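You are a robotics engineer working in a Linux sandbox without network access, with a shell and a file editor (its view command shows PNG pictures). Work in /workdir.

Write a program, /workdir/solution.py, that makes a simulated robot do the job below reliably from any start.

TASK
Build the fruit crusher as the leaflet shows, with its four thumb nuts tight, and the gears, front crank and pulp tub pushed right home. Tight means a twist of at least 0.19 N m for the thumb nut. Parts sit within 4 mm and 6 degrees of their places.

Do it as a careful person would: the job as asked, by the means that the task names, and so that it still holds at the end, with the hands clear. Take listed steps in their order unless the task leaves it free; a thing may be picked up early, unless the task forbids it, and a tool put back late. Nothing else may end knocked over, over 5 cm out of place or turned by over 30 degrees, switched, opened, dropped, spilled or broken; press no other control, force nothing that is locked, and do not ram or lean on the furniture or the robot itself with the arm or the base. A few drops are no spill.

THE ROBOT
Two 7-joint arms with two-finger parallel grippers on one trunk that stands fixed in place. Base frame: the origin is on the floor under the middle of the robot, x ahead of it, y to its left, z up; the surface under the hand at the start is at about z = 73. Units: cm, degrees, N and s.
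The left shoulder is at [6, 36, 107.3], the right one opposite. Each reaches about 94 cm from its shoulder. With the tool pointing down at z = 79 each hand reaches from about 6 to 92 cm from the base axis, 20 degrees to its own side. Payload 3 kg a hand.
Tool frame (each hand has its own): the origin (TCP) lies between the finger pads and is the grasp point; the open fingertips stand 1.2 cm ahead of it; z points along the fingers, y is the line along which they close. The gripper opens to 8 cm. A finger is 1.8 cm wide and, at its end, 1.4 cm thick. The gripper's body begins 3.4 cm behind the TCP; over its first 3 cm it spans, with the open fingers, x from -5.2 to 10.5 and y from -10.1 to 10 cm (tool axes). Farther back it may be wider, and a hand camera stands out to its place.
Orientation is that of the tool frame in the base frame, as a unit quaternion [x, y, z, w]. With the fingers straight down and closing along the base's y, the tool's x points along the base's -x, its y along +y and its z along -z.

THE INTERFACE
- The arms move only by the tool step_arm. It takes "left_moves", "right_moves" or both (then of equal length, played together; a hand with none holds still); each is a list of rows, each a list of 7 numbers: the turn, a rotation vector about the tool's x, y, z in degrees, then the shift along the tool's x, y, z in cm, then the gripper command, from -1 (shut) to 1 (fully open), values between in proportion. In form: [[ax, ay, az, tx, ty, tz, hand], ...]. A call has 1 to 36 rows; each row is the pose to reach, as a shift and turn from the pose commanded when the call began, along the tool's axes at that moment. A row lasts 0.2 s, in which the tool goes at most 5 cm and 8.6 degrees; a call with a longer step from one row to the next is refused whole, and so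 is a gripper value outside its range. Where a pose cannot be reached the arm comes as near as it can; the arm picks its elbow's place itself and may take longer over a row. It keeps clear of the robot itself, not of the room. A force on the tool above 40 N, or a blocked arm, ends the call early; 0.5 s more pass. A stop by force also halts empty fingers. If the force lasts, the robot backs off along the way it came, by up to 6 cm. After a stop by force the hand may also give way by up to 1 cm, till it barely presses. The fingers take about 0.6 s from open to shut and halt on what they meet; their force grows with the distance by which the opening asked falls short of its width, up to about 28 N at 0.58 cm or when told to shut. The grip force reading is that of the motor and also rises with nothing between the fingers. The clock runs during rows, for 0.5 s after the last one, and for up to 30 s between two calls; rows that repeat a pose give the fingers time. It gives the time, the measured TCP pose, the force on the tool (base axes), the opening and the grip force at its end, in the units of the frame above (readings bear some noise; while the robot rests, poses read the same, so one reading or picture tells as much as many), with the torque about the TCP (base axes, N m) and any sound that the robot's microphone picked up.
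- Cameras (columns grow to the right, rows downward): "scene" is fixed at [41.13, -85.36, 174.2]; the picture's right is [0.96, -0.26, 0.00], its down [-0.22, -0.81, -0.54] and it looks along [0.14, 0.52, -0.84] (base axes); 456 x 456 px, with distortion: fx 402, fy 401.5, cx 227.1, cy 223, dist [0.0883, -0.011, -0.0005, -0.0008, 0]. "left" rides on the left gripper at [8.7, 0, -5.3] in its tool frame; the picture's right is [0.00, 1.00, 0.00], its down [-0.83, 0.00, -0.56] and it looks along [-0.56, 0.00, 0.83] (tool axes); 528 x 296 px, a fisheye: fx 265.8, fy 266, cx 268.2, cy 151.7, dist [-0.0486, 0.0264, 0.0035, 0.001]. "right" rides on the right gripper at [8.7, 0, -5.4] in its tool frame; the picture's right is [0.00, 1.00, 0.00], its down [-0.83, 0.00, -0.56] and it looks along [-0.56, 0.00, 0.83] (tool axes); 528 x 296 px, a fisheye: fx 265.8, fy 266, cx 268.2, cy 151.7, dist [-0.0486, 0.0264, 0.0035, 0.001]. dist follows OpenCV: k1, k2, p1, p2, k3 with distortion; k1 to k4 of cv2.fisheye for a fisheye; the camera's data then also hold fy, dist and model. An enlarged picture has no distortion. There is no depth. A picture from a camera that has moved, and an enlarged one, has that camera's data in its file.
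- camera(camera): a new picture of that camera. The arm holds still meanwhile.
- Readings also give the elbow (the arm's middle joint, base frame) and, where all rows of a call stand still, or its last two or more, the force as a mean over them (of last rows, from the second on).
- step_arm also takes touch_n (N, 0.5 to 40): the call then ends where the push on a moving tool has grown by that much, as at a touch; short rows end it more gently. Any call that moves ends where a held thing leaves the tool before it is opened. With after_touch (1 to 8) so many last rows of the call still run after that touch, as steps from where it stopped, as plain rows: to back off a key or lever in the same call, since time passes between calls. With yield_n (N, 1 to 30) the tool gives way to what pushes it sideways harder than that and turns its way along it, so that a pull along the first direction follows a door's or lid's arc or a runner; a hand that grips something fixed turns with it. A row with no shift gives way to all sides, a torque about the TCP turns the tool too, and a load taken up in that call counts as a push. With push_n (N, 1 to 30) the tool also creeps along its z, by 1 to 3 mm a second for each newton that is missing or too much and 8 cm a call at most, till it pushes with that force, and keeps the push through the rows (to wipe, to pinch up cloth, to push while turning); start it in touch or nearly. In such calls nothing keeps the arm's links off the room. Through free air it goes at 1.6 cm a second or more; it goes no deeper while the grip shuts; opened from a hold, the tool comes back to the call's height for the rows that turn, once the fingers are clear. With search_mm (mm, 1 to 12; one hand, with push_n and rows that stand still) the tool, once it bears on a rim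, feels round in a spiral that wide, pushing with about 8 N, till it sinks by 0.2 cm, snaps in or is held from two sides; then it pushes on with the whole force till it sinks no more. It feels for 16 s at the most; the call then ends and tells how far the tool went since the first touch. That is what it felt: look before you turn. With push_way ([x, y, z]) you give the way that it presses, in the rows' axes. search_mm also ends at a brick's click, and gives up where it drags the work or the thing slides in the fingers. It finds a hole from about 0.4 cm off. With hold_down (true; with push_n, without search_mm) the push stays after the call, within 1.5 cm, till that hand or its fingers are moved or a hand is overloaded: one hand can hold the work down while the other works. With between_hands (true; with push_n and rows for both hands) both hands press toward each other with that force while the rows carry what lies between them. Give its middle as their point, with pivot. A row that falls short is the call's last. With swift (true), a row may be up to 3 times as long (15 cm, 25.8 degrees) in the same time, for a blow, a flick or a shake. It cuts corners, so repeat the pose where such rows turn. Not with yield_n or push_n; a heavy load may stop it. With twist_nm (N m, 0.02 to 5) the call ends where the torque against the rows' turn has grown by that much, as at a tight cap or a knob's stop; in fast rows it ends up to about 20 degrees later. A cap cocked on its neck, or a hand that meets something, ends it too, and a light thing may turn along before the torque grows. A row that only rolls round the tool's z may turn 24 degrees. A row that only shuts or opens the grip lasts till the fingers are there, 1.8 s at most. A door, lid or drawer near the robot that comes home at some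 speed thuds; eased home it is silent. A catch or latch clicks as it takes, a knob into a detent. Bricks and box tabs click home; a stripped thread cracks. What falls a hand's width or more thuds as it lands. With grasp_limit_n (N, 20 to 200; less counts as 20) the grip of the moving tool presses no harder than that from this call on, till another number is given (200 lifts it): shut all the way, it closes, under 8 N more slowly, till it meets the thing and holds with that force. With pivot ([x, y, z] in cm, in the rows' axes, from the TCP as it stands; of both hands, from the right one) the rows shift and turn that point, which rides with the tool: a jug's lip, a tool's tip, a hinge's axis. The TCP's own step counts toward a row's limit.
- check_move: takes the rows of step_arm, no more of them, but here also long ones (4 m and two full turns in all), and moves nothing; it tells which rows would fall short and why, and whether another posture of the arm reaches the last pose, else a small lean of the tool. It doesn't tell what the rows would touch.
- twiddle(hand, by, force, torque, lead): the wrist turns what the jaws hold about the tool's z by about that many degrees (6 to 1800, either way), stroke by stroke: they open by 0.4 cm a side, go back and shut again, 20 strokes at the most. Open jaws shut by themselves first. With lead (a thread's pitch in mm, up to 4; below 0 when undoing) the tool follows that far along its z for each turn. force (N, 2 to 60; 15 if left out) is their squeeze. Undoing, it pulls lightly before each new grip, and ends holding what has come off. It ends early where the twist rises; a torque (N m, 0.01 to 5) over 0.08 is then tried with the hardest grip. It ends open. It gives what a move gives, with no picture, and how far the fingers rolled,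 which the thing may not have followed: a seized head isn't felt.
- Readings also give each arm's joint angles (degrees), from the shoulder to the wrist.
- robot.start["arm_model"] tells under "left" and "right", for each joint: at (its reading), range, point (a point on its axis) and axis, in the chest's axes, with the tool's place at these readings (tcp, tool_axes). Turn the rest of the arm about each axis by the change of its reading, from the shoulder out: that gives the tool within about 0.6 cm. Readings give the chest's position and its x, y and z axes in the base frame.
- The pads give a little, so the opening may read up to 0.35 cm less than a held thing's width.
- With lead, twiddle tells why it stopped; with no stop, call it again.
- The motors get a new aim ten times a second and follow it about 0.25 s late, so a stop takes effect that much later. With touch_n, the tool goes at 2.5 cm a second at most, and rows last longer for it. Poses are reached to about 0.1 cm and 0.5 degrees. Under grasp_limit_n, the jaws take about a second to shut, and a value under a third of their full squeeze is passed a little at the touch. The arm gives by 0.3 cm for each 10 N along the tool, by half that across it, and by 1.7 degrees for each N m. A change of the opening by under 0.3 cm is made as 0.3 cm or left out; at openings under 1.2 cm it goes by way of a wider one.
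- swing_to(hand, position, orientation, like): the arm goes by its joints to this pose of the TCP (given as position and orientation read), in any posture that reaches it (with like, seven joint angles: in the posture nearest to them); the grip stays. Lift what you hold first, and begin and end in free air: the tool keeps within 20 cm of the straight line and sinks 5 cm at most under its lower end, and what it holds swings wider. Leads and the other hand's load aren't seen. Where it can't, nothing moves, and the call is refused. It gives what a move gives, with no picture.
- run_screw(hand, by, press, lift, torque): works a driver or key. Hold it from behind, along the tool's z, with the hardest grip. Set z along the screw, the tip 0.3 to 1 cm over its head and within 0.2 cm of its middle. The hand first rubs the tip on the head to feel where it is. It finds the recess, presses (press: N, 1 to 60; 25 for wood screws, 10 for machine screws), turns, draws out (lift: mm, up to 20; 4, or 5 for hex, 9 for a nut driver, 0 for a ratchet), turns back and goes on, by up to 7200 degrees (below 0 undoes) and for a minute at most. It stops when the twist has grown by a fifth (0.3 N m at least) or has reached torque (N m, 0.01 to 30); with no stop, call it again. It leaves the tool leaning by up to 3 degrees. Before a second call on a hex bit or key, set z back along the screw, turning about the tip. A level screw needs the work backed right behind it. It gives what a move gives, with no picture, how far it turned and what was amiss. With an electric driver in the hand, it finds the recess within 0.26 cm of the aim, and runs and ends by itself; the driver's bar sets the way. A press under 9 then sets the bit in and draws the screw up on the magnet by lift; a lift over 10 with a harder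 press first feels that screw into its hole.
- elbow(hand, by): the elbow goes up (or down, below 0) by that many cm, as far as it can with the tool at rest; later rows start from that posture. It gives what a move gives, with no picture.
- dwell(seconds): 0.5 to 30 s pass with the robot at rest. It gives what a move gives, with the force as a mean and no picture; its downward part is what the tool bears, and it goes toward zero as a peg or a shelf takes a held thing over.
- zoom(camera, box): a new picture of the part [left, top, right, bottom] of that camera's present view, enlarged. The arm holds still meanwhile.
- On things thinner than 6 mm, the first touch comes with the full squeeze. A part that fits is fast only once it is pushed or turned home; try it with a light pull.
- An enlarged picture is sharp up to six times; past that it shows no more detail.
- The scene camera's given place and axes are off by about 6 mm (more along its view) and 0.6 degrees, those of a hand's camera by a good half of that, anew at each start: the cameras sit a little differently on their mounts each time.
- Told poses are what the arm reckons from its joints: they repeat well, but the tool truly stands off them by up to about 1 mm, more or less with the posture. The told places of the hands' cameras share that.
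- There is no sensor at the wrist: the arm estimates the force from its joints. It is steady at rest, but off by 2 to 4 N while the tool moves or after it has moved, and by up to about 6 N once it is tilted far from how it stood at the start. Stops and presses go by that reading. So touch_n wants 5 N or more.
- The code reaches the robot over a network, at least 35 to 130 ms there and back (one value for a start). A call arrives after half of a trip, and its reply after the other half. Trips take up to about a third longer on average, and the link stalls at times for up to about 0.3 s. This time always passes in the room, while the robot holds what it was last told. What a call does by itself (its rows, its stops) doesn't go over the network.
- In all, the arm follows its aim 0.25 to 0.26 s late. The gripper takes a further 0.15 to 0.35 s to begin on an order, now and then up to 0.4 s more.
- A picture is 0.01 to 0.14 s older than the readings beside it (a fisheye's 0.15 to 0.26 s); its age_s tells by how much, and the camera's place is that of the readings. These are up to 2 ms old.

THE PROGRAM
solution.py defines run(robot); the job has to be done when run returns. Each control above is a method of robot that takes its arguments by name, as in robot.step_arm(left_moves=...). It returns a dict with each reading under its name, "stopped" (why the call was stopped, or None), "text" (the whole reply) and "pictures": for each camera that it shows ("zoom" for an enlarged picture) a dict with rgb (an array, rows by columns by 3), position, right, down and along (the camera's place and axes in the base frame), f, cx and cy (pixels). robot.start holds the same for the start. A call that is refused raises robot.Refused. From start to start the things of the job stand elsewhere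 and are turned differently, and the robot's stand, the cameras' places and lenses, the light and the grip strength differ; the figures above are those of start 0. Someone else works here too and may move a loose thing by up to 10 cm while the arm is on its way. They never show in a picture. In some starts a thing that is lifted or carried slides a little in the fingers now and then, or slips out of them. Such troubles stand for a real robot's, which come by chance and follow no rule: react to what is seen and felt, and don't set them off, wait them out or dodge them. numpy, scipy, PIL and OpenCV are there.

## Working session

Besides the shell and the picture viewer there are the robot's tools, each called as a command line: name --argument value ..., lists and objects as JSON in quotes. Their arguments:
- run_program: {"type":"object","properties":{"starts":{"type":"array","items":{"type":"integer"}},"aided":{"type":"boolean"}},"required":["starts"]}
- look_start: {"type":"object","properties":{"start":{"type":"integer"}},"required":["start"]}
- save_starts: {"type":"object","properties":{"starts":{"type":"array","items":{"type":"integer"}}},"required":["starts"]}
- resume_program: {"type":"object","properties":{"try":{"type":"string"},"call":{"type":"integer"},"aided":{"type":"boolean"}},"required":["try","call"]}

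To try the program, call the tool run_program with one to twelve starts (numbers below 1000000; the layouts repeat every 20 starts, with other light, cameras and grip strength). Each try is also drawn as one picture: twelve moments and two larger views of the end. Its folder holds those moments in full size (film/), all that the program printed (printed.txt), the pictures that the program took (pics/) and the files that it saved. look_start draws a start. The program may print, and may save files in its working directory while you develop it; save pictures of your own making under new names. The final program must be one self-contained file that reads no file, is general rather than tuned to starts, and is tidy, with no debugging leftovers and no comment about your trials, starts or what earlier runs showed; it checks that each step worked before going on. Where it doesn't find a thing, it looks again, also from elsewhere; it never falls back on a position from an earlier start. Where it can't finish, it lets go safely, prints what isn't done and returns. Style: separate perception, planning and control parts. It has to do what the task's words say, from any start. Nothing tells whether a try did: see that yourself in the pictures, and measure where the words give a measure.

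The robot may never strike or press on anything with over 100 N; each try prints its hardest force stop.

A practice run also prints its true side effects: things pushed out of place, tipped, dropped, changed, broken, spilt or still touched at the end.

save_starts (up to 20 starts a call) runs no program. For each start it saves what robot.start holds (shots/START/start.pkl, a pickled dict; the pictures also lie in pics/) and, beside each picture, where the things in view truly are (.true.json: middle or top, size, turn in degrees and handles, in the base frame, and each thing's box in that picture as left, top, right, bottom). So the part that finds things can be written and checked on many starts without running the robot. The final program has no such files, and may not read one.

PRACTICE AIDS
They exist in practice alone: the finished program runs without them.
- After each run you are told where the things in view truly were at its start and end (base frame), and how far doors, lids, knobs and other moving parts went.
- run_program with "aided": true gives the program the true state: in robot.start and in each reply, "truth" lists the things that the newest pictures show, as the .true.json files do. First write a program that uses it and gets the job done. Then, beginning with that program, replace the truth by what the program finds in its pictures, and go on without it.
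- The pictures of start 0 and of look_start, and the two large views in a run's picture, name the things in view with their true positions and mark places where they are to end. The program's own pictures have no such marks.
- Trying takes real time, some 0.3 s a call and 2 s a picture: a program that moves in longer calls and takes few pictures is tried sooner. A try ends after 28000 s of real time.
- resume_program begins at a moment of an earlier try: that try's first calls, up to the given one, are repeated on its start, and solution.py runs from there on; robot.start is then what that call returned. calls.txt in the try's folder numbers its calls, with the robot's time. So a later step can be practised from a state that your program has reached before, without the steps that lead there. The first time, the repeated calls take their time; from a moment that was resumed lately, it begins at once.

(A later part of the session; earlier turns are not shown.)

```bash
cd /workdir && cat src/42_plan.py
```

```text
def tilted(yaw, lean=0):
    """The tool's attitude from above.

    At yaw 0 the jaws close along y and the camera is toward -x; `lean` raises the camera.
    """
    return turn(Z, yaw) @ turn(Y, lean) @ POINTING_DOWN


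def hold(point, yaw, lean=0):
    """The tool's pose with the middle of its pads at a point."""
    return shift(*point) @ tilted(yaw, lean) @ shift(z=-PAD_MIDDLE)


def leeway(arm, obstacles, poses):
    """For each tool pose, the joints' room in degrees.

    It counts for less where the arm comes near a thing or the other arm, and where
    it has failed to get before.
    """
    poses, kinematics = np.array(poses), arm.kinematics
    joints, room = kinematics.solve(poses)
    space = np.minimum(obstacles.forearm_room(kinematics.forearm(joints)), kinematics.shoulder_room(joints))
    room = np.minimum(room, 6 * space)
    for missed in arm.missed:
        room -= 25 * (np.abs(poses - missed) < [0.3, 0.3, 0.3, 3]).all(axis=(1, 2))
    return room


def viewpoints(arm, obstacles, target, distance, yaw, lean):
    """Clear, reachable tool poses that aim the camera at a point, nearest to the wish first."""
    lens = apply(arm.mount, [0, 0, distance])
    changes = sorted(itertools.product(range(-90, 91, 30), range(-40, 41, 10)),
                     key=lambda change: abs(change[0]) + 2 * abs(change[1]))
    poses = [shift(*target) @ tilted(yaw + swing, lean + tip) @ shift(*-lens)
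             for swing, tip in changes if -35 <= lean + tip <= 45]
    for pose, room in zip(poses, leeway(arm, obstacles, poses)):
        if room > 8 and obstacles.clearance(hand_bodies(pose, 8)) >= 3:
            yield pose


def face_views(arm, obstacles, gear):
    """Tool poses from which a gear's face shows aslant, the plainest and handiest first."""
    def flaw(tool):
        sight = (tool @ arm.mount)[:3, 2]
        awkward = abs(wrap(heading(sight) - arm.kinematics.bearing(gear.middle)))
        return abs(abs(sight @ gear.pose[:3, 1]) - 0.62) + awkward / 1200

    axis = heading(gear.pose[:3, 1])
    sides = [viewpoints(arm, obstacles, gear.middle, 22, yaw, -5) for yaw in (axis, axis + 180)]
    return sorted((tool for side in sides for tool in itertools.islice(side, 6)), key=flaw)


Grip = collections.namedtuple("Grip", "pose width cost", defaults=[0])
Move = collections.namedtuple("Move", "cost thing arm grip symmetry goal")
Stroke = collections.namedtuple("Stroke", "cost thing arm opening path")

PAD_MIDDLE, HOVER, SPARE_OPENING, HANG = 0.33, 7.5, 1.2, 60
ELBOW_ROOM, BELOW_HAND, SLIDING_LEANS = 8, 4.2, (0, 12, -12, 22, -22, 32, 45)
STATIONS = {"right": [(-12, -4), (-14, -22), (-8, -38), (14, -38), (24, -24), (16, -4)],
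            "left": [(16, 20), (14, 46), (-8, 46), (-10, 26), (-14, 8)]}
AS_IT_LIES = [np.eye(4)]
HALF_TURNS = [np.eye(4), turn(Z, 180)]
QUARTER_ROLLS = [turn(Y, angle) for angle in range(0, 360, 90)]
SYMMETRIES = {
    "block": HALF_TURNS, "hopper": HALF_TURNS, "crank": AS_IT_LIES, "tub": AS_IT_LIES,
    "roller": [roll @ turn(Y, play) for roll in QUARTER_ROLLS for play in (0, 7.5, -7.5, 17, -17)],
    "bar": [half @ turn(X, angle) for half in HALF_TURNS for angle in (0, 180)],
    "gear": [half @ roll for half in HALF_TURNS for roll in QUARTER_ROLLS],
    "nut": [turn(Z, angle) for angle in range(0, 360, 30)]}
# Grips with which a part can go to its seat.
FITTING_GRIPS = {
    "block": [Grip(hold((0, 0, 0.57), yaw, lean), 2.5, abs(lean) / 30)
              for yaw in (0, 180) for lean in (0, 15, -15, 30)],
    "roller": [Grip(hold((0, -8.35, 0), 90, lean), 0.9, (lean + 18) / 9) for lean in (-18, -9, 0)],
    "bar": [Grip(hold((x, 0, 0.66 + abs(lean) / 130), yaw, lean), 1.68, abs(x) / 3 + abs(lean) / 30)
            for x in (0, 2.6, -2.6) for yaw in (0, 180) for lean in (0, 15, -15)],
    "nut": [Grip(hold((0, 0, 1.35), yaw, lean), 2.64, abs(lean) / 2)
            for yaw in range(0, 360, 30) for lean in (0, 6, -6)],
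    "gear": [Grip(turn(Y, roll) @ hold((0, 0, 1.75), yaw), 1.39)
             for roll in (0, 15, -15, 30) for yaw in (0, 180)],
    "crank": [Grip(turn(Y, flip) @ hold((0, -1.25, 0.1), yaw), 2.19, yaw > 90)
              for flip in (0, 180) for yaw in (90, 270)],
    "hopper": [Grip(hold((x, y, 7.2), yaw + 90 * (y == 0), lean), 0.3, abs(lean) / 30)
               for x, y in ((0, 6.85), (0, -6.85), (7.35, 0), (-7.35, 0))
               for yaw in (0, 180) for lean in (0, 20)],
    "tub": [Grip(hold((-8.7, 0, 3.6), yaw, lean), 2.4, abs(lean) / 30)
            for yaw in (0, 180) for lean in (0, 15, -15)]}
# Where else a part can be pinched to shift it: a point, the way the jaws close, and the width.
PINCHES = {
    "block": [((0, 0, 0), Y, 2.5), ((0, 0.9, 0), X, 3.3), ((0, -0.9, 0), X, 3.3),
              ((0, 0, 0), (1.65, 1.25, 0), 4.14), ((0, 0, 0), (1.65, -1.25, 0), 4.14),
              ((1, 0, 0), Z, 2.6), ((-1, 0, 0), Z, 2.6)],
    "roller": [((0, 0, 0), apply(turn(Y, roll), X), 4.96) for roll in range(0, 180, 30)],
    "bar": [((x, 0, 0), Y, 1.68) for x in (0, 3, -3, 5, -5)],
    "nut": [((0, 0, 0), Z, 3.2)]
    + [((0, 0, 0.9), apply(turn(Z, yaw), X), 2.64) for yaw in range(0, 180, 30)],
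    "gear": [((0, 0, 0), Y, 1.39)]
    + [((0, 0, 0), apply(turn(Y, roll), X), 5.9) for roll in range(0, 180, 30)],
    "crank": [((0, -1.25, 0), X, 2.19), ((0, -1.45, 0), Y, 2.9), ((7, -5.12, 0), Y, 5.55)]
    + [((7, y, 0), X, 2.14) for y in (-3.8, -4.6, -6)]
    + [((x, -2.62, 0), Y, 0.55) for x in (2.3, 3.5, 4.7)],
    "hopper": [((0, side * y, z), Y, 0.3) for side in SIGNS for y, z in ((6.85, 7.2), (4.05, 0.35))]
    + [((side * x, 0, z), X, 0.3) for side in SIGNS for x, z in ((7.35, 7.2), (6, 0.35))],
    "tub": [((-8.7, 0, 3.6), Y, 2.4), ((6.25, 0, 4.2), X, 0.3)]
    + [((-0.8, side * 4.15, 4.2), Y, 0.3) for side in SIGNS]}
# Grips near the ends of a bar, by which it can be drawn but not lifted.
END_GRIPS = {end: [Grip(hold((end * x, 0, 0.66 + lean / 130), yaw, sign * end * lean), 1.68)
                   for lean in (0, 15, 22, 30, 42) for x in (7, 8.5, 9.2)
                   for yaw, sign in ((0, 1), (180, -1))] for end in SIGNS}
# How far from upright a part can be let go so that it still falls upright.
TIPPING = {"block": 31, "nut": 10, "gear": 8, "hopper": 20, "tub": 20}
SMALL_PARTS, VESSELS = ("block", "nut", "gear"), ("hopper", "tub")


def slant(kind, pose):
    """How far a part is tipped from standing upright."""
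    height = np.hypot(pose[2, 0], pose[2, 2]) if kind == "gear" else pose[2, 2]
    return np.degrees(np.arccos(np.clip(height, -1, 1)))


def carrying_grips(thing, level, leans=(0, 7, -7, 15, -15, 22, -22, 30, 42)):
    """Grips from above on a part, however it lies."""
    grips, itself = [], Obstacles(level, [(thing.shape, thing.pose)] * (thing.kind in VESSELS))
    top = bounds(thing.shape, thing.pose)[1][2]
    for point, closing, width in PINCHES[thing.kind]:
        point, closing = apply(thing.pose, point), unit(thing.pose[:3, :3] @ closing)
        if thing.kind in SMALL_PARTS:
            point[2] = max(point[2], top - max(1.3, width / 2))
        lever = np.linalg.norm((point - thing.middle)[:2])
        for side, lean in itertools.product(SIGNS, leans):
            tool = hold(point, heading(closing) + 90 * side, lean)
            tool[2, 3] += max(0, level + 0.2 - bounds(FINGER, tool)[0][2])
            if abs(closing[2]) < 0.27 and itself.clearance(hand_bodies(tool, width + 1), 1, table=False) > 0.2:
                grips.append(Grip(inverse(thing.pose) @ tool, width, lever / 4 + width / 3))
    return grips


def way_out(kind, grip, pose):
    """The poses through which a part is lifted.

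    A roller held by its square is too heavy to stay level, so it is swung up to hang.
    """
    if kind != "roller" or grip.width > 1:
        return [shift(z=height) @ pose for height in (2.5, 5)]
    hinge = shift(*apply(pose, [0, 6.1, 0]) - 0.65 * Z) @ turn(Z, heading(pose[:3, 1]) - 90)
    swing = [shift(z=tilt / HANG) @ hinge @ turn(X, -tilt) @ inverse(hinge) @ pose
             for tilt in np.linspace(0, HANG, 7)[1:]]
    return swing + [shift(z=4) @ swing[-1]]


def lowering(pose):
    """The poses through which a part is set down on the table."""
    return [shift(z=height) @ pose for height in (12, 8, 3, 0)]


def pushes(point, way, run_up, attitudes, rearing=0):
    """For each attitude, tool poses that come down and then drive the fingertips to a point.

    The hand gets its lean on the way, by `rearing` degrees a cm.
    """
    def touching(spot, attitude):
        corners = PAD.corners * [1, 0, 1]
        return shift(*spot) @ attitude @ shift(*-corners[np.argmax(apply(attitude, corners) @ (way - Z))])

    starts = [touching(point - run_up * way, attitude @ turn(Y, rearing * run_up)) for attitude in attitudes]
    return [[shift(z=5) @ start, start, touching(point, attitude)] for start, attitude in zip(starts, attitudes)]


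def spacing(thing, shape, pose):
    """How far a body is from a thing, up to ELBOW_ROOM. One lower than the hand counts as farther."""
    low, high = bounds(shape, pose)
    distance = Obstacles(0, [(shape, pose)]).clearance([(thing.shape, thing.pose)], ELBOW_ROOM, table=False)
    return distance + 5 * (high[2] - low[2] < BELOW_HAND)


def cheapest(plans):
    return min(filter(None, plans), key=lambda plan: plan.cost, default=None)


class Planner:
    """Chooses which arm works on which part, and how."""

    def __init__(self, scene, arms):
        self.scene, self.arms = scene, arms

    def _obstacles(self, thing):
        return Obstacles(self.scene.level, self.scene.bodies(thing))

    @staticmethod
    def _strain(arm, obstacles, paths):
        """For each list of tool poses, a cost for nearness to the arm's limits; inf if beyond."""
        room = leeway(arm, obstacles, [pose for path in paths for pose in path])
        room = np.minimum.reduceat(room, np.cumsum([0] + [len(path) for path in paths[:-1]]))
        return np.where(room > 2, 1.5 * (1 - np.minimum(room, 24) / 24) ** 2, np.inf)

    @staticmethod
    def _tightness(obstacles, path, opening, least):
        """A cost for how near the hand comes to things.

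        It is inf if a finger is nearer than `least`, or the rest nearer than twice that.
        """
        room = 1.0
        for shape, pose in (body for tool in path for body in hand_bodies(tool, opening)):
            berth = 0 if shape is FINGER else least
            room = obstacles.clearance([(shape, pose)], room + berth, table=False) - berth
            height = bounds(shape, pose)[0][2] - obstacles.level
            if room <= least or height < (0 if shape is FINGER else 0.5):
                return np.inf
        return 2 * (1 - room)

    def move(self, thing, pose, symmetries, grips, goals):
        """The cheapest way of taking a part from a pose to one of the goals, or None.

        A goal is a list of the part's poses on its way in; it is let go at the last one.
        """
        picks, puts = {}, {}
        for (g, grip), (s, symmetry) in itertools.product(enumerate(grips), enumerate(symmetries)):
            tool = pose @ symmetry @ grip.pose
            if tool[2, 2] < -0.45:
                lift = way_out(thing.kind, grip, pose @ symmetry)
                picks[g, s] = [tool, tool @ shift(z=-3), tool @ shift(z=-HOVER),
                               lift[-1] @ grip.pose, shift(z=5) @ lift[-1] @ grip.pose]
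        for g, (k, goal) in itertools.product({g for g, _ in picks}, enumerate(goals)):
            if (goal[-1] @ grips[g].pose)[2, 2] < -0.45:
                puts[g, k] = [step @ grips[g].pose for step in goal[::-1]]
                puts[g, k].append(puts[g, k][0] @ shift(z=-4))
        if not puts:
            return None
        obstacles = self._obstacles(thing)

        @functools.cache
        def tightness(g, index, picking):
            if picking:
                return self._tightness(obstacles, picks[g, index], grips[g].width + SPARE_OPENING, 0.15)
            return self._tightness(obstacles, puts[g, index], grips[g].width + 0.3, 0)

        options = []
        for arm in self.arms:
            pick_strain = dict(zip(picks, self._strain(arm, obstacles, list(picks.values()))))
            put_strain = dict(zip(puts, self._strain(arm, obstacles, list(puts.values()))))
            for (g, s), k in itertools.product(picks, range(len(goals))):
                if np.isfinite(strain := pick_strain[g, s] + put_strain.get((g, k), np.inf)):
                    first, last = picks[g, s][0], puts[g, k][0]
                    distance, angle = gap(first, last)
                    leaning = 2 + first[2, 2] + last[2, 2]
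                    cost = grips[g].cost + strain + distance / 100 + angle / 400 + 6 * leaning
                    options.append((cost, g, s, k, arm))
        best = Move(np.inf, *[None] * 5)
        for cost, g, s, k, arm in sorted(options, key=lambda option: option[0]):
            for index, picking in ((s, True), (k, False)):
                if cost < best.cost:
                    cost += tightness(g, index, picking)
            if cost < best.cost:
                best = Move(cost, thing, arm, grips[g], symmetries[s], goals[k])
        return best if best.thing else None

    def stroke(self, thing, paths, opening):
        """The best of several paths of the empty hand, given in the frame's axes, or None."""
        placed = [[self.scene.frame @ blend(start, end, part) for start, end in zip(path, path[1:])
                   for part in np.linspace(0, 1, 4 + int(gap(start, end)[0] / 8))] for path in paths]
        obstacles = self._obstacles(thing)
        costs = [self._tightness(obstacles, path, opening, 0.05) + 0.5 * rank / len(paths)
                 for rank, path in enumerate(placed)]
        return cheapest(Stroke(cost, thing, arm, opening, path) for arm in self.arms
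                        for path, cost in zip(paths, costs + self._strain(arm, obstacles, placed))
                        if np.isfinite(cost))

    def _unhandiness(self, thing, spots):
        """For spots to which a thing may go, a cost for being cramped, near the edge or far off."""
        scene = self.scene
        room = np.full(len(spots), 13.0)
        for other, pose in scene.bodies(thing):
            for corners in (apply(pose, solid) for solid in other.solids):
                below_hand = corners[:, 2].max() < scene.level + BELOW_HAND
                room = np.minimum(room, outside_by(ConvexHull(corners[:, :2]), spots) + 7 * below_hand)
        near_edge = np.maximum(outside_by(scene.ground, spots) + 7, 0)
        costs = np.linalg.norm(spots - thing.middle, axis=1) / 15 + near_edge - room
        for arm in self.arms:
            reach = np.linalg.norm((spots - arm.kinematics.shoulder)[:, :2], axis=1)
            costs += np.maximum(np.abs(reach - 53) - 18, 0) / 3
        return costs

    def resting_places(self, thing, attitude):
        """For free spots on the table, the roomiest and handiest first: the ways to set it there."""
        scene, shape = self.scene, thing.shape
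        spots = apply(scene.frame, [(x, y, 0) for x in range(-24, 31, 2) for y in range(-50, 61, 2)])
        spots = spots[outside_by(scene.ground, spots) < -2]
        costs = self._unhandiness(thing, spots)
        centred = shift(*-apply(attitude, shape.middle)[:2], -bounds(shape, attitude)[0][2]) @ attitude
        obstacles = self._obstacles(thing)
        for spot in distinct(spots[np.argsort(costs)], 3, 40):
            poses = [shift(*spot[:2], scene.level) @ turn(Z, yaw) @ centred for yaw in range(0, 360, 30)]
            yield [pose for pose in poses
                   if outside_by(scene.ground, apply(pose, shape.corners)).max() < 1.5
                   and obstacles.clearance([(shape, pose)], 2, table=False) >= 2]

    def put_away(self, thing, arm, grip, origin):
        """The poses through which an arm can set down the part that it took from `origin`."""
        obstacles = self._obstacles(thing)
        for poses in itertools.chain([[origin]], self.resting_places(thing, origin)):
            for pose in poses:
                goal = [*way_out(thing.kind, grip, pose)[::-1], pose]
                path = [step @ grip.pose for step in goal]
                if np.isfinite(self._strain(arm, obstacles, [path])[0]) and np.isfinite(
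                        self._tightness(obstacles, [shift(z=0.5) @ tool for tool in path],
                                        grip.width + 0.8, 0.2)):
                    return goal
        return [shift(z=5) @ origin, origin]

    def reaches(self, kind, *places):
        """Whether one arm can hold a part, in the usual grip, at all these places on the frame."""
        path = [self.scene.frame @ place @ FITTING_GRIPS[kind][0].pose for place in places]
        return any(arm.kinematics.solve(path)[1].min() > 2 for arm in self.arms)

    def to_seat(self, thing, pose, way_in):
        return self.move(thing, pose, SYMMETRIES[thing.kind], FITTING_GRIPS[thing.kind], [way_in])

    def can_lift(self, thing, pose, grips):
        return self.move(thing, pose, AS_IT_LIES, grips, [[pose]]) is not None

    def relay(self, thing, way_in):
        """A move that sets a part down where it can be taken to its seat from, or None."""
        grips = carrying_grips(thing, self.scene.level)
        if not self.can_lift(thing, thing.pose, grips):
            return None
        found = []
        attitude = thing.pose if thing.kind in ("roller", "gear", "crank") else np.eye(4)
        for poses in self.resting_places(thing, attitude):
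            for pose in poses:
                onward = self.to_seat(thing, pose, way_in)
                first = onward and self.move(thing, thing.pose, AS_IT_LIES, grips, [lowering(pose)])
                if first:
                    found.append(first._replace(cost=first.cost + onward.cost))
            if len(found) >= 8:
                break
        return cheapest(found)

    def turn_over(self, thing):
        """A move that tips a fallen part upright or, if it is upside down, onto its side. Or None."""
        kind, table = thing.kind, Obstacles(self.scene.level, [])

        def clears_table(grip, pose):
            lowered = shift(z=table.level - bounds(thing.shape, pose)[0][2]) @ pose
            return np.isfinite(self._tightness(table, [lowered @ grip.pose], grip.width, 0))

        grips = [grip for grip in carrying_grips(thing, table.level, range(-36, 63, 3))
                 if clears_table(grip, thing.pose)]
        aim = 90 if slant(kind, thing.pose) > 135 else 0
        tippings = [(miss + 4 * grip.cost, grip, attitude) for grip in grips
                    for angle in np.outer(SIGNS, (90, 83, 76, 68, 60, 52)).ravel()
                    for attitude in [turn((thing.pose @ grip.pose)[:3, 1], angle) @ thing.pose]
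                    if (miss := abs(slant(kind, attitude) - aim)) < (31 if aim else TIPPING[kind])
                    and clears_table(grip, attitude)]
        tippings.sort(key=lambda tipping: tipping[0])
        for _, grip, attitude in tippings:
            if self.can_lift(thing, thing.pose, [grip]):
                spots = itertools.islice(self.resting_places(thing, attitude), 12)
                goals = [lowering(pose) for poses in spots for pose in poses]
                if move := self.move(thing, thing.pose, AS_IT_LIES, [grip], goals):
                    return move
        grips = [grip for _, grip, _ in tippings]
        return self.bring_out(thing, lambda pose: self.can_lift(thing, pose, grips))

    def bring_out(self, thing, suits):
        """A move that takes a part, as it lies, to a pose that suits. Or None."""
        grips = carrying_grips(thing, self.scene.level)
        if not self.can_lift(thing, thing.pose, grips):
            return None
        for poses in itertools.islice(self.resting_places(thing, thing.pose), 20):
            goals = [lowering(pose) for pose in poses if gap(pose, thing.pose)[0] > 2 and suits(pose)]
            if move := self.move(thing, thing.pose, AS_IT_LIES, grips, goals):
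                return move
        return None

    def make_room(self, thing):
        """A move that takes away the nearest of the loose parts round a thing, or None."""
        obstacles = Obstacles(self.scene.level, [(thing.shape, thing.pose)])

        def spacing(other, pose):
            below_hand = bounds(other.shape, pose)[1][2] < obstacles.level + BELOW_HAND
            return obstacles.clearance([(other.shape, pose)], ELBOW_ROOM, table=False) + 5 * below_hand

        others = self.scene.loose("block", "nut", "bar", "crank", "hopper", "tub")
        moves = (self.bring_out(other, lambda pose: spacing(other, pose) >= ELBOW_ROOM)
                 for other in sorted(others, key=lambda other: spacing(other, other.pose))
                 if other is not thing and spacing(other, other.pose) < ELBOW_ROOM)
        return next(filter(None, moves), None)

    def _frees(self, bar, way, distance, grips):
        """Whether a bar can slide so far along one of its own axes, and be gripped there."""
        poses = [bar.pose @ shift(*way * slid) for slid in (distance / 2, distance - 0.5, distance + 0.5)]
        bodies = [(bar.shape, pose) for pose in poses]
        return (self._obstacles(bar).clearance(bodies, 1, table=False) > 0.15
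                and outside_by(self.scene.ground, apply(poses[-1], bar.shape.corners)).max() < 1.5
                and all(self.can_lift(bar, pose, grips) for pose in poses[1:]))

    def push_aside(self, bar, grips):
        """A stroke that pushes a bar sideways to where one of the grips reaches it, or None."""
        place = inverse(self.scene.frame) @ bar.pose
        for distance, side in itertools.product(range(2, 9), SIGNS):
            if self._frees(bar, side * Y, distance, grips):
                way = side * place[:3, 1]
                attitudes = [tilted(heading(way) + yaw, sign * lean) for lean in (0, 5, 9, 14, 20)
                             for yaw, sign in ((0, 1), (180, -1))]
                points = apply(place, [(x, side * (distance - 0.87), 0) for x in (0, 3, -3)]) - 0.2 * Z
                paths = [path for point in points for path in pushes(point, way, distance + 0.4, attitudes)]
                if stroke := self.stroke(bar, paths, 8):
                    return stroke
        return None

    def draw_out(self, bar, grips):
        """A stroke that draws a bar by its end to where one of the grips reaches it, or None."""
        place = inverse(self.scene.frame) @ shift(*bar.middle[:2], self.scene.level + 0.49)
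        place = place @ turn(Z, heading(bar.pose[:3, 0]))
        for distance, end in itertools.product(range(3, 22, 2), SIGNS):
            if self._frees(bar, end * X, distance, grips):
                paths = [[place @ grip.pose @ shift(z=-HOVER), place @ grip.pose,
                          place @ shift(end * distance, 0, 0.1) @ grip.pose] for grip in END_GRIPS[end]]
                if stroke := self.stroke(bar, paths, 1.68 + SPARE_OPENING):
                    return stroke
        return None

    def slide_out(self, bar):
        """A stroke toward freeing a bar that lies too near something to be lifted, or None."""
        grips = carrying_grips(bar, self.scene.level)
        return (self.push_aside(bar, grips) or self.draw_out(bar, grips)
                or self.push_aside(bar, END_GRIPS[1] + END_GRIPS[-1]))

    def _free_slides(self, thing):
        """The free straight slides that take a part to a handier spot, the best first."""
        ground, obstacles = self.scene.ground, self._obstacles(thing)
        spots = thing.middle + np.vstack([ring(distance, 0, 36) for distance in (3, 6, 9, 13, 18, 24)])
        spots = spots[outside_by(ground, spots) < max(-2, outside_by(ground, thing.middle))]
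        gains = self._unhandiness(thing, thing.middle[None]) - self._unhandiness(thing, spots)
        grazing = obstacles.clearance([(thing.shape, thing.pose)], 0, table=False) - 0.15
        for slide in spots[np.argsort(-gains)[:np.sum(gains > 0.2)]] - thing.middle:
            swept = [(thing.shape, shift(*part * slide) @ thing.pose) for part in np.linspace(0.1, 1.1, 11)]
            if obstacles.clearance(swept, 0, table=False) > grazing:
                yield slide

    def _slide_by(self, thing, tools, slide, opening):
        """The best stroke that comes down to one of the tool poses and moves on by `slide`, or None."""
        paths = [[tool @ shift(z=-HOVER), tool, shift(*slide) @ tool] for tool in tools]
        return self.stroke(thing, inverse(self.scene.frame) @ paths, opening)

    def drag_out(self, thing):
        """A stroke that pinches a small part any way it can and drags it to more room, or None."""
        top, opening = bounds(thing.shape, thing.pose)[1][2], 2 * thing.shape.radius + 0.3
        point = [*thing.middle[:2], max(top - 0.7, self.scene.level + 1.3)]
        tools = [hold(point, yaw, lean) for lean in SLIDING_LEANS for yaw in range(0, 360, 10)]
        tools = [tool for tool in tools if self._slide_by(thing, [tool], 0 * Z, opening)]
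        strokes = (self._slide_by(thing, tools, slide + 0.1 * Z, opening)
                   for slide in self._free_slides(thing) if tools)
        return next(filter(None, strokes), None)

    def nudge(self, thing):
        """A stroke of the shut fingers that pushes a small part to more room, or None."""
        low, high = bounds(thing.shape, thing.pose)
        for slide in self._free_slides(thing):
            way = unit(slide)
            behind = thing.middle - ((thing.middle - apply(thing.pose, thing.shape.corners)) @ way).max() * way
            tools = [hold([*(behind - berth * way)[:2], z], heading(way) + yaw, lean)
                     for z in (low[2] + 1.4, high[2] + 0.3) for lean in SLIDING_LEANS
                     for yaw, berth in ((0, 1.4), (180, 1.4), (90, 2.2), (270, 2.2))]
            if stroke := self._slide_by(thing, tools, slide + way / 2, 0):
                return stroke
        return None

    def next_action(self, kind, way_in):
        """What to do first to bring a loose part to its seat, or None.

        A part that lies on the frame goes first, and so do parts far from the right arm.
        """
        things = sorted(self.scene.loose(kind), key=lambda thing: -thing.middle[1])
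        things = [thing for thing in things if thing.middle[2] > self.scene.level + 9] or things
        fallen = [thing for thing in things if kind in TIPPING and slant(kind, thing.pose) > 45]
        standing = [thing for thing in things if thing not in fallen]
        direct = [move._replace(cost=move.cost - thing.middle[1] / 8) for thing in standing
                  if (move := self.to_seat(thing, thing.pose, way_in))]
        detours = itertools.chain((self.relay(thing, way_in) for thing in standing),
                                  (self.slide_out(thing) for thing in things if kind == "bar"),
                                  map(self.turn_over, fallen),
                                  (self.drag_out(thing) for thing in things if kind in SMALL_PARTS),
                                  map(self.make_room, things),
                                  (self.nudge(thing) for thing in things if kind in (*SMALL_PARTS, "crank")))
        return cheapest(direct) or next(filter(None, detours), None)
```

```bash
cd /workdir && cat src/50_control.py src/55_handle.py | head -c 29500
```

```text
# ======================================================================================
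# Control
# ======================================================================================

class Setback(Exception):
    """A step went wrong in a way that another attempt may mend."""


class Arm:
    """One arm with its gripper and camera."""

    ROW_CM, ROW_DEGREES, ROWS_PER_CALL = 4.8, 8.2, 20

    def __init__(self, robot, side):
        self.robot, self.side = robot, side
        start = robot.start
        chest = from_axes(start["chest position"], start["chest axes"])
        self.kinematics = Kinematics(start["arm_model"][side], chest)
        self.read(start)
        self.lens = {key: start["pictures"][side][key] for key in ("f", "cx", "cy")}
        self.mount = inverse(self.tool) @ View(start["pictures"][side], self.tool, self.opening).told
        self.correction = np.zeros(6)
        self.jaws = min(8.0, self.opening)
        self.missed = []

    def read(self, reply):
        self.tool = shift(*reply[f"{self.side}_position"])
        self.tool[:3, :3] = Rotation.from_quat(reply[f"{self.side}_orientation"]).as_matrix()
        self.force = np.array(reply[f"{self.side}_force"], float)
        self.opening = float(reply[f"{self.side}_gripper_width"])
        self.joints = np.array(reply[f"{self.side}_joint angles"], float)
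        self.stopped = reply["stopped"] or ""
        # The shoulder has two sets of angles for each posture; the flipped one is near its limits.
        self.flipped = abs(self.joints[2]) > 90
        if self.flipped:
            self.joints[:3] = wrap(self.joints[:3] * [1, -1, 1] + [180, 0, 180])

    def play(self, poses, **options):
        """Runs one row for each pose."""
        rows = [[*np.roll(to_twist(inverse(self.tool) @ pose), 3).tolist(), self.jaws / 4 - 1]
                for pose in poses]
        self.read(self.robot.step_arm(**{f"{self.side}_moves": rows}, **options))
        if "left the tool" in self.stopped:
            raise Setback("the part slipped out of the fingers")

    def paced(self, waypoints, pace):
        """One pose a row along the waypoints, easing in and out; `pace` 1 is full speed."""
        points = [self.tool, *waypoints]
        legs = [max(np.divide(gap(a, b), (self.ROW_CM, self.ROW_DEGREES))) + 1e-6
                for a, b in zip(points, points[1:])]
        ends = np.cumsum(legs)
        count = int(np.ceil(ends[-1] / pace + 1.5))
        steps = np.minimum(1, 0.4 * np.minimum(np.arange(count) + 1, count - np.arange(count)))
        poses = []
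        for reached in np.cumsum(steps) / steps.sum() * ends[-1]:
            leg = min(np.searchsorted(ends, reached), len(legs) - 1)
            poses.append(blend(points[leg + 1], points[leg], (ends[leg] - reached) / legs[leg]))
        return poses

    def short_of(self, pose):
        """How far the tool is from a pose, four degrees counting as a cm."""
        return max(np.divide(gap(self.tool, pose), (1, 4)))

    def follow(self, waypoints, pace=1.0, tolerance=0.5):
        """Moves through free air."""
        poses = self.paced(waypoints, pace)
        parts = np.array_split(poses, -(-len(poses) // self.ROWS_PER_CALL))
        for part in parts:
            self.play(self.paced(part, pace) + [part[-1]])
            if not self.stopped and self.short_of(part[-1]) > 0.5:
                self.play(self.paced(part[-1:], pace)[:36])
            if self.stopped or self.short_of(part[-1]) > (tolerance if part is parts[-1] else 3):
                self.missed.append(poses[-1])
                raise Setback(f"the {self.side} arm fell short {self.stopped}")

    def creep(self, waypoints, speed=1.0, touch=10):
        """Moves at `speed` cm/s until it meets `touch` newtons. Tells whether it got through."""
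        poses = []
        for start, goal in zip([self.tool, *waypoints], waypoints):
            distance, angle = gap(start, goal)
            count = int(np.clip(np.ceil(max(distance, angle / 8) / (0.2 * speed)),
                                1, 36 // len(waypoints)))
            poses += [blend(start, goal, (k + 1) / count) for k in range(count)]
        self.play(poses, touch_n=touch)
        if not self.stopped and gap(self.tool, poses[-1])[0] > 0.25:
            self.play([self.tool @ inverse(poses[-1]) @ self.tool])
            return False
        return not self.stopped

    def close_in(self, pose, touch=10):
        """Goes the last bit to a pose among things."""
        if not self.creep([pose], 2.0, touch) and self.short_of(pose) > 0.25:
            self.missed.append(pose)
            raise Setback("something is in the hand's way")

    def set_jaws(self, opening):
        self.jaws = float(np.clip(opening, 0, 8))
        self.play([self.tool])

    def screw(self, torque, pitch_mm, drop, opening):
        """Runs the nut between the jaws down by `drop`. Tells whether it met the torque twice.

        The hand drifts as it twiddles, so it is set back on the nut between the rounds.
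        """
        top, sunk, met = self.tool[:3, 3], 0, 0
        for _ in range(8):
            reply = self.robot.twiddle(hand=self.side, by=540 if met else 1260, force=18,
                                       torque=torque, lead=pitch_mm)
            self.read(reply)
            self.jaws = opening
            met += "torque" in self.stopped
            if met == 2 or (self.stopped and "torque" not in self.stopped):
                break
            sunk = min(drop, sunk + reply["fingers rolled"] / 360 * pitch_mm / 10)
            self.creep([shift(*top - sunk * Z - self.tool[:3, 3]) @ self.tool], 2.0)
        self.set_jaws(opening)
        return met == 2

    def raise_elbow(self):
        self.read(self.robot.elbow(hand=self.side, by=30))

    def unwind(self):
        """Swings the joints back to their usual posture. The hand must be well in the clear."""
        self.read(self.robot.swing_to(
            hand=self.side, position=self.tool[:3, 3].tolist(),
            orientation=Rotation.from_matrix(self.tool[:3, :3]).as_quat().tolist(),
            like=self.kinematics.solve([self.tool])[0][0].tolist()))

    def picture(self, point, radius):
        """An enlarged view of a ball about the point; its eye is reckoned from the tool's reading."""
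        local = apply(inverse(self.tool @ self.mount), point)
        off_axis = np.arctan2(np.linalg.norm(local[:2]), local[2])
        column, row = unit(local[:2]) * off_axis * self.lens["f"] + [self.lens["cx"], self.lens["cy"]]
        half = np.clip(np.arctan2(radius, np.linalg.norm(local)) * self.lens["f"], 44, 205)
        column, row = np.clip(column, half + 1, 527 - half), np.clip(row, 9, 287)
        area = [float(v) for v in (column - half, row - 8, column + half, row + 8)]
        self.read(self.robot.dwell(seconds=0.5))
        reply = self.robot.zoom(camera=self.side, box=area)
        picture = dict(reply["pictures"]["zoom"], position=(self.tool @ self.mount)[:3, 3])
        view = View(picture, self.tool, self.opening)
        view.pose = view.corrected(self.correction)
        keep_view(self, view)  #D
        return view


LIGHT_PARTS = ("block", "nut")  # A hard squeeze would flick these away, should they slip.


class Handler:
    """Looks at, picks up, carries and lines up things, with one arm at a time."""

    def __init__(self, robot):
        self.robot = robot
        self.left, self.right = Arm(robot, "left"), Arm(robot, "right")
        self.arm = self.left
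        self.scene = Scene()
        self.planner = Planner(self.scene, [self.right, self.left])
        self.frames = {}
        self.headroom = 27
        self.load = self.grip = self.grasp = self.origin = None
        self.last_seen = []

    # ---- Moving ----

    def obstacles(self):
        return Obstacles(self.scene.level + self.headroom, self.scene.bodies(self.load))

    def movers(self, tool):
        held = [(self.load.shape, tool @ self.grasp)] if self.load else []
        return hand_bodies(tool, self.arm.opening) + held

    def travel(self, goal):
        """Goes over all things to a pose. A load is carried low, and lowered by feel."""
        arm = self.arm
        path = route(arm, goal, self.movers, self.obstacles(), low=bool(self.load))
        if self.load:
            arm.follow(path[:-1], 0.6, 3)
            arm.close_in(goal, 14)
        else:
            arm.follow(path)
        if abs(arm.joints[2]) > 30:
            arm.raise_elbow()

    def park(self):
        side = 1 if self.arm is self.left else -1
        self.travel(hold(self.arm.kinematics.shoulder + [14, side * 40, 4], side * 60))
        if self.arm.flipped or abs(self.arm.joints[2]) > 40:
            self.arm.unwind()

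    def use(self, arm):
        if arm is not self.arm or arm.flipped:
            self.park()
            self.arm = arm
            if arm in self.frames:
                self.scene.move_frame(self.frames[arm])

    def use_near(self, point):
        """Changes arms if the point is too far for the one in use."""
        def distance(arm):
            return np.linalg.norm((point - arm.kinematics.shoulder)[:2])

        self.use(self.arm if distance(self.arm) < 72 else min(self.frames, key=distance))

    # ---- Looking ----

    def look(self, target, distance, radius, yaw=None, lean=30):
        """A view of a ball about the target, or None if the arm can't get there."""
        yaw = self.arm.kinematics.bearing(target) if yaw is None else yaw
        for pose in viewpoints(self.arm, self.obstacles(), target, distance, yaw, lean):
            self.travel(pose)
            return self.arm.picture(target, radius)
        return None

    def find_frame(self):
        self.use(self.right)
        for spot in ((58, -15), (58, 15), (58, -45)):
            wide = self.look([*spot, TABLE_Z], 50, 50, yaw=0, lean=20)
            for patch in wide.patches("green")[:2] if wide else ():
                view = self.look(wide.on_level(patch, TABLE_Z + 8), 40, 21, yaw=0)
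                found = self.scene.sightings([view], Finder("frame"), 1) if view else []
                for pose, _ in found:
                    self.scene.add("frame", pose @ turn(Z, 180 * (pose[0, 0] < 0)))
                    return
        raise Setback("the frame is nowhere to be seen")

    def calibrate_camera(self):
        arm = self.arm
        target = apply(self.scene.frame, [0, 0, 10])
        bearing = arm.kinematics.bearing(target)
        side = 1 if arm is self.right else -1
        views = [self.look(target, 32, 15, bearing + side * swing, 10) for swing in (-70, 40, 150)]
        pads = []
        for opening in (6.5, 2.0):
            arm.set_jaws(opening)
            pads.append(arm.picture(apply(arm.tool, PAD_MIDDLE * Z), opening / 2 + 2.4))
        arm.set_jaws(8)
        arm.correction, self.frames[arm] = calibrate([v for v in views if v], pads, self.scene.frame)
        note('calibrated', arm.side, arm.correction, to_twist(self.frames[arm]))  #D
        self.scene.move_frame(self.frames[arm])
        self.scene.level = np.mean([frame[2, 3] for frame in self.frames.values()])

    def overhead(self, target, swing=0):
        """A wide view from above, or None."""
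        self.arm.jaws = 8
        return self.look([*target[:2], self.scene.level], 47, 26, self.arm.kinematics.bearing(target) + swing)

    def sweep(self, swing=0):
        """Views of the arm's own half of the table."""
        for spot in STATIONS[self.arm.side]:
            yield self.overhead(apply(self.scene.frame, [*spot, 0]), swing)

    def views_of(self, target, radius):
        """A view from where the hand is and then, as more are wanted, from other sides."""
        yield self.arm.picture(target, radius)
        for swing in (50, -50):
            yaw = self.arm.kinematics.bearing(target) + swing
            if view := self.look(target, max(24, 2.5 * radius), radius, yaw, 20):
                yield view

    def survey(self):
        if not self.scene.things:
            self.find_frame()
        views = []
        for arm in (self.right, self.left):
            self.use(arm)
            self.calibrate_camera()
            views += filter(None, self.sweep())
        self.scene.take_stock(views)
        self.seek()
        self.headroom = 6.5

    def lose(self, thing):
        self.scene.things.remove(thing)
        self.last_seen.append(thing.middle)

    def search_views(self):
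        """Views of the places where things were lost, then of the whole table."""
        while self.last_seen:
            place = self.last_seen.pop()
            self.use_near(place)
            for swing in (0, 70, -70):
                yield self.overhead(place, swing)
        for swing in (0, 70):
            for arm in sorted(self.frames, key=lambda arm: arm is not self.arm):
                self.use(arm)
                yield from self.sweep(swing)

    def examine(self, kind, place):
        """Looks closely, from above and from two sides, at what may be a missing thing."""
        self.use_near(place)
        radius = SHAPES[kind].radius + 3.5
        bearing = self.arm.kinematics.bearing(place)
        views = [self.look(place, max(26, 2.2 * radius), radius, bearing + swing, lean)
                 for swing, lean in ((0, 34), (60, 5), (-60, 5))]
        if any(views):
            self.scene.make_out(list(filter(None, views)), kind)

    def seek(self):
        """Looks for the things that the scene lacks, and checks on those that they may have knocked."""
        scene, views = self.scene, filter(None, self.search_views())
        checked, leads, examined = [], [], collections.defaultdict(list)

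        def follow_up(least):
            for rating, kind, place in sorted(leads, key=lambda lead: -lead[0]):
                if (rating > least and kind in scene.missing() and len(examined[kind]) < 16
                        and all(np.linalg.norm((place - other)[:2]) > 3 for other in examined[kind])):
                    examined[kind].append(place)
                    self.examine(kind, place)

        while scene.missing() and (view := next(views, None)):
            for thing in scene.loose(*PINCHES):
                if thing not in checked and view.exposure(thing.shape, thing.pose, scene.bodies(thing)) > 0.8:
                    checked.append(thing)
                    self.locate(thing, view)
            leads += [(rating, kind, apply(pose, SHAPES[kind].middle)) for kind in scene.missing()
                      for pose, rating in scene.likenesses(view, kind) if scene.has_room(kind, pose)]
            follow_up(0.5)
        follow_up(0)
        if missing := scene.missing():
            raise Setback(f"no {' and no '.join(missing)} can be found")

    def locate(self, thing, view=None):
        """Measures a loose thing from close by. Tells whether it is still there."""
        view = view or self.arm.picture(thing.middle, thing.shape.radius + 1.5)
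        swivel = min(4, np.degrees(0.2 / thing.shape.radius))
        slack = [0.25, 0.25, 0.06, 0.2, 3 if thing.kind in ("roller", "gear") else 0.2, swivel]
        pivot = shift(*thing.middle) @ turn(Z, heading(thing.pose[:3, 1]) - 90)
        pose, rating = search([view], thing.shape, thing.pose, slack, self.scene.bodies(thing), pivot)
        note('locate', thing.kind, twist_between(thing.pose, pose), rating)  #D
        show(view, [(thing.shape, pose)], self.scene.bodies(thing), f'locate {rating:.2f}')  #D
        thing.pose = pose
        if rating < SURE:
            self.lose(thing)
        return rating >= SURE

    def measure_frame(self, view, *without):
        """Takes the frame's pose from a view, so that the arm's own errors drop out."""
        scene = self.scene
        scene.move_frame(self.frames[self.arm])
        pivot = shift(*self.arm.tool[:3, 3])
        pose, rating = search([view], SHAPES["frame"], scene.frame, [0.07] * 3 + [0.1] * 3,
                              scene.bodies(scene.things[0], *without), pivot)
        note('frame', twist_between(pivot, pose @ inverse(scene.frame) @ pivot), rating)  #D
        if rating > 0.35:
            scene.move_frame(pose)

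    def measure_load(self, view):
        """Takes from a view how the load sits between the pads."""
        tool, load = self.arm.tool, self.load
        pivot = tool @ shift(z=PAD_MIDDLE)
        pose, rating = max((search([view], load.shape, tool @ self.grasp, slack,
                                   self.scene.bodies(load), pivot) for slack in (SNUG, SLIPPED)),
                           key=lambda result: result[1])
        note('load', load.kind, to_twist(inverse(tool) @ pose @ self.grip.pose), rating)  #D
        show(view, [(load.shape, pose)], [], f'load {rating:.2f}')  #D
        if rating < SURE:
            raise Setback(f"the {load.kind} doesn't sit in the hand as it should")
        load.pose, self.grasp = pose, inverse(tool) @ pose

    def inspect(self, thing, slack, is_right=lambda place: True):
        """Measures a thing on the frame, and tells whether its place there is right.

        If it seems not to be, it is looked at from other sides too.
        """
        seen = False
        for widening, view in enumerate(self.views_of(thing.middle, thing.shape.radius + 3), 1):
            self.measure_frame(view)
            others = self.scene.bodies(thing)
            pose, rating = search([view], thing.shape, thing.pose, np.multiply(slack, widening),
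                                  others, thing.pose)
            note('inspect', thing.kind, to_twist(inverse(self.scene.frame) @ pose), rating)  #D
            show(view, [(thing.shape, pose), others[0]], others[1:], f'inspect {rating:.2f}')  #D
            if rating > SURE:
                thing.pose, seen = pose, True
                if is_right(inverse(self.scene.frame) @ pose):
                    return True
        if not seen:
            self.lose(thing)
            raise Setback(f"the {thing.kind} is not on the frame")
        return False

    # ---- Handling ----

    def pick(self, move):
        thing, grip = move.thing, move.grip
        self.use(move.arm)
        arm = self.arm
        arm.jaws = grip.width + SPARE_OPENING
        self.travel(thing.pose @ move.symmetry @ grip.pose @ shift(z=-HOVER))
        if not self.locate(thing):
            raise Setback(f"the {thing.kind} is not where it was")
        tool = thing.pose @ move.symmetry @ grip.pose
        arm.follow([tool @ shift(z=-4)], 0.5)
        arm.close_in(tool)
        arm.set_jaws(0)
        if not -0.5 < arm.opening - grip.width < 0.3:
            arm.set_jaws(max(arm.opening, grip.width) + 0.8)
            self.withdraw()
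            self.locate(thing)
            raise Setback(f"the jaws missed the {thing.kind}")
        if thing.kind in LIGHT_PARTS:
            arm.set_jaws(arm.opening - 0.22)
        self.load, self.grip, self.grasp = thing, grip, inverse(grip.pose)
        self.origin = arm.tool @ self.grasp
        arm.follow([pose @ grip.pose for pose in way_out(thing.kind, grip, self.origin)], 0.25)
        between = (apply(arm.tool @ self.grasp, thing.shape.middle) + arm.tool[:3, 3]) / 2
        self.measure_load(arm.picture(between, thing.shape.radius + 1))

    def let_go(self, spare=0.8):
        """Opens the jaws and draws the hand back. Returns what it held."""
        thing, self.load = self.load, None
        thing.pose = self.arm.tool @ self.grasp
        self.arm.set_jaws(self.grip.width + spare)
        self.withdraw()
        return thing

    def withdraw(self):
        """Draws the empty hand back along its fingers, as far as there is room."""
        arm = self.arm
        obstacles = Obstacles(self.scene.level, self.scene.bodies())
        poses = [arm.tool @ shift(z=-back) for back in (HOVER, 6, 4.5, 3)]
        roomy = [pose for pose, room in zip(poses, leeway(arm, obstacles, poses))
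                 if room > 0 and obstacles.clearance(self.movers(pose)[2:], 0.3) >= 0.3]
        arm.follow(roomy[:1] or poses[-1:], 0.3)

    def set_down(self, goal):
        """Lowers the load onto the table through these poses. If turned over, it is sought anew."""
        tools = [pose @ inverse(self.grasp) for pose in goal]
        self.travel(tools[0])
        self.arm.creep(tools[1:], 2.0)
        if (self.arm.tool - tools[-1])[2, 3] > 0.6:
            self.arm.missed.append(tools[-1])
            raise Setback(f"there is no room to set the {self.load.kind} down")
        thing = self.let_go()
        thing.pose, thing.bore_known = goal[-1], False
        turned_over = goal[-1][2, :3] @ self.origin[2, :3] < 0.9
        (self.lose if turned_over else self.locate)(thing)

    def carrying_to(self, place):
        """The tool pose that has the load at a place given in the frame's axes."""
        return self.scene.frame @ place @ inverse(self.grasp)

    def line_up(self, place, focus, radius):
        """Brings the load to a place on the frame by looking at both in one view."""
        if gap(self.arm.tool, self.carrying_to(place))[0] > 1:
            self.scene.move_frame(self.frames[self.arm])
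            self.travel(self.carrying_to(shift(z=1.5) @ place))
        for tolerance in (0.25, 0.25, 0.35, 0.5, 0.5):
            view = self.arm.picture(apply(self.scene.frame, focus), radius)
            self.measure_load(view)
            self.measure_frame(view)
            show(view, [(self.load.shape, self.load.pose), self.scene.bodies()[0]], self.scene.bodies(self.load)[1:], 'line up')  #D
            goal = self.carrying_to(place)
            distance, angle = gap(self.arm.tool, goal)
            note('line up', twist_between(self.arm.tool, goal))  #D
            if max(distance, angle / 6) < tolerance:
                return
            self.arm.creep([goal], 2.0)
        raise Setback(f"the {self.load.kind} can't be lined up")

    def slide(self, *places, speed=0.8, touch=9):
        """Eases the load through places on the frame. Returns how far off the last one it ends."""
        self.arm.creep([self.carrying_to(place) for place in places], speed, touch)
        note('slide', to_twist(inverse(self.scene.frame @ places[-1]) @ self.arm.tool @ self.grasp), self.arm.stopped)  #D
        return (inverse(self.scene.frame) @ self.arm.tool @ self.grasp - places[-1])[:3, 3]

    def ease_in(self, entry, way, run_up, depth, focus, radius, force=9):
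        """Slides the load `depth` past the place where it begins to engage, feeling round a snag."""
        def along(distance, aside=np.zeros(3)):
            return shift(*distance * way + aside) @ entry

        across = np.eye(3)[way == 0]
        for reach in (0, 0.12, 0.22):
            self.line_up(along(-run_up), focus, radius)
            for aside in ring(reach, 0, 6 if reach else 1, 150 * reach)[:, :2] @ across:
                self.slide(along(-0.3, aside), speed=1.2)
                if self.slide(along(0.55, aside), speed=0.5) @ way > -0.25:
                    rest = self.slide(along(depth, aside / 2), speed=11 / force, touch=force)
                    if rest @ way > -0.2 - force / 60:
                        return
                self.slide(along(-0.3, aside), speed=1.5, touch=25)
            self.slide(along(-run_up), speed=1.5, touch=25)
        raise Setback(f"the {self.load.kind} won't go in")

    def begin(self, stroke):
        """Brings the empty hand down to the start of a stroke. Returns the stroke's other poses."""
        if stroke is None:
            raise Setback("the hand can't get at the part")
        self.use(stroke.arm)
        self.arm.jaws = stroke.opening
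        above, *poses = (self.scene.frame @ pose for pose in stroke.path)
        self.travel(above)
        self.arm.close_in(poses[0])
        return poses

    def pinch(self, stroke):
        """Shuts the jaws on a thing at the start of a stroke, and opens them at its end."""
        onward = self.begin(stroke)[1:]
        self.arm.set_jaws(0)
        if onward:
            self.arm.creep(onward, 2.0, 14)
        self.arm.set_jaws(stroke.opening)
        self.withdraw()

    def shove(self, stroke, force=0):
        """Pushes along a stroke; with a force, on past its end until that force is met.

        Returns how far short of the end it stopped, and whether a force stopped it.
        """
        start, end = self.begin(stroke)
        arm, way = self.arm, unit((end - start)[:3, 3])
        if force:
            arm.creep([shift(*-0.3 * way) @ end], 1.5, 8)
            met = not arm.creep([shift(*1.8 * way) @ end], 0.45, force)
        else:
            met = not arm.creep([end], 1.5, 15)
        short = (end - arm.tool)[:3, 3] @ way
        note('shoved', short, arm.force, met)  #D
        arm.play([shift(*-back * way) @ arm.tool for back in (0.4, 0.8)])
        self.withdraw()
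        return short, met

    def recover(self):
        """Gets the hand empty and clear after a setback."""
        arm, load = self.arm, self.load
        arm.read(self.robot.dwell(seconds=1))
        if load:
            arm.set_jaws(0)
        if load and arm.opening < max(0.05, self.grip.width - 0.9):
            load.pose, self.load = arm.tool @ self.grasp, None
            self.lose(load)
        if self.obstacles().clearance(self.movers(arm.tool)) < 2:
            arm.creep([shift(z=4) @ arm.tool], 2.5, 25)
        if self.load:
            grip = self.grip._replace(pose=inverse(self.grasp))
            try:
                self.set_down(self.planner.put_away(load, arm, grip, self.origin))
            except Setback:
                if not (self.load and arm.stopped):
                    raise
                self.lose(self.let_go())
```

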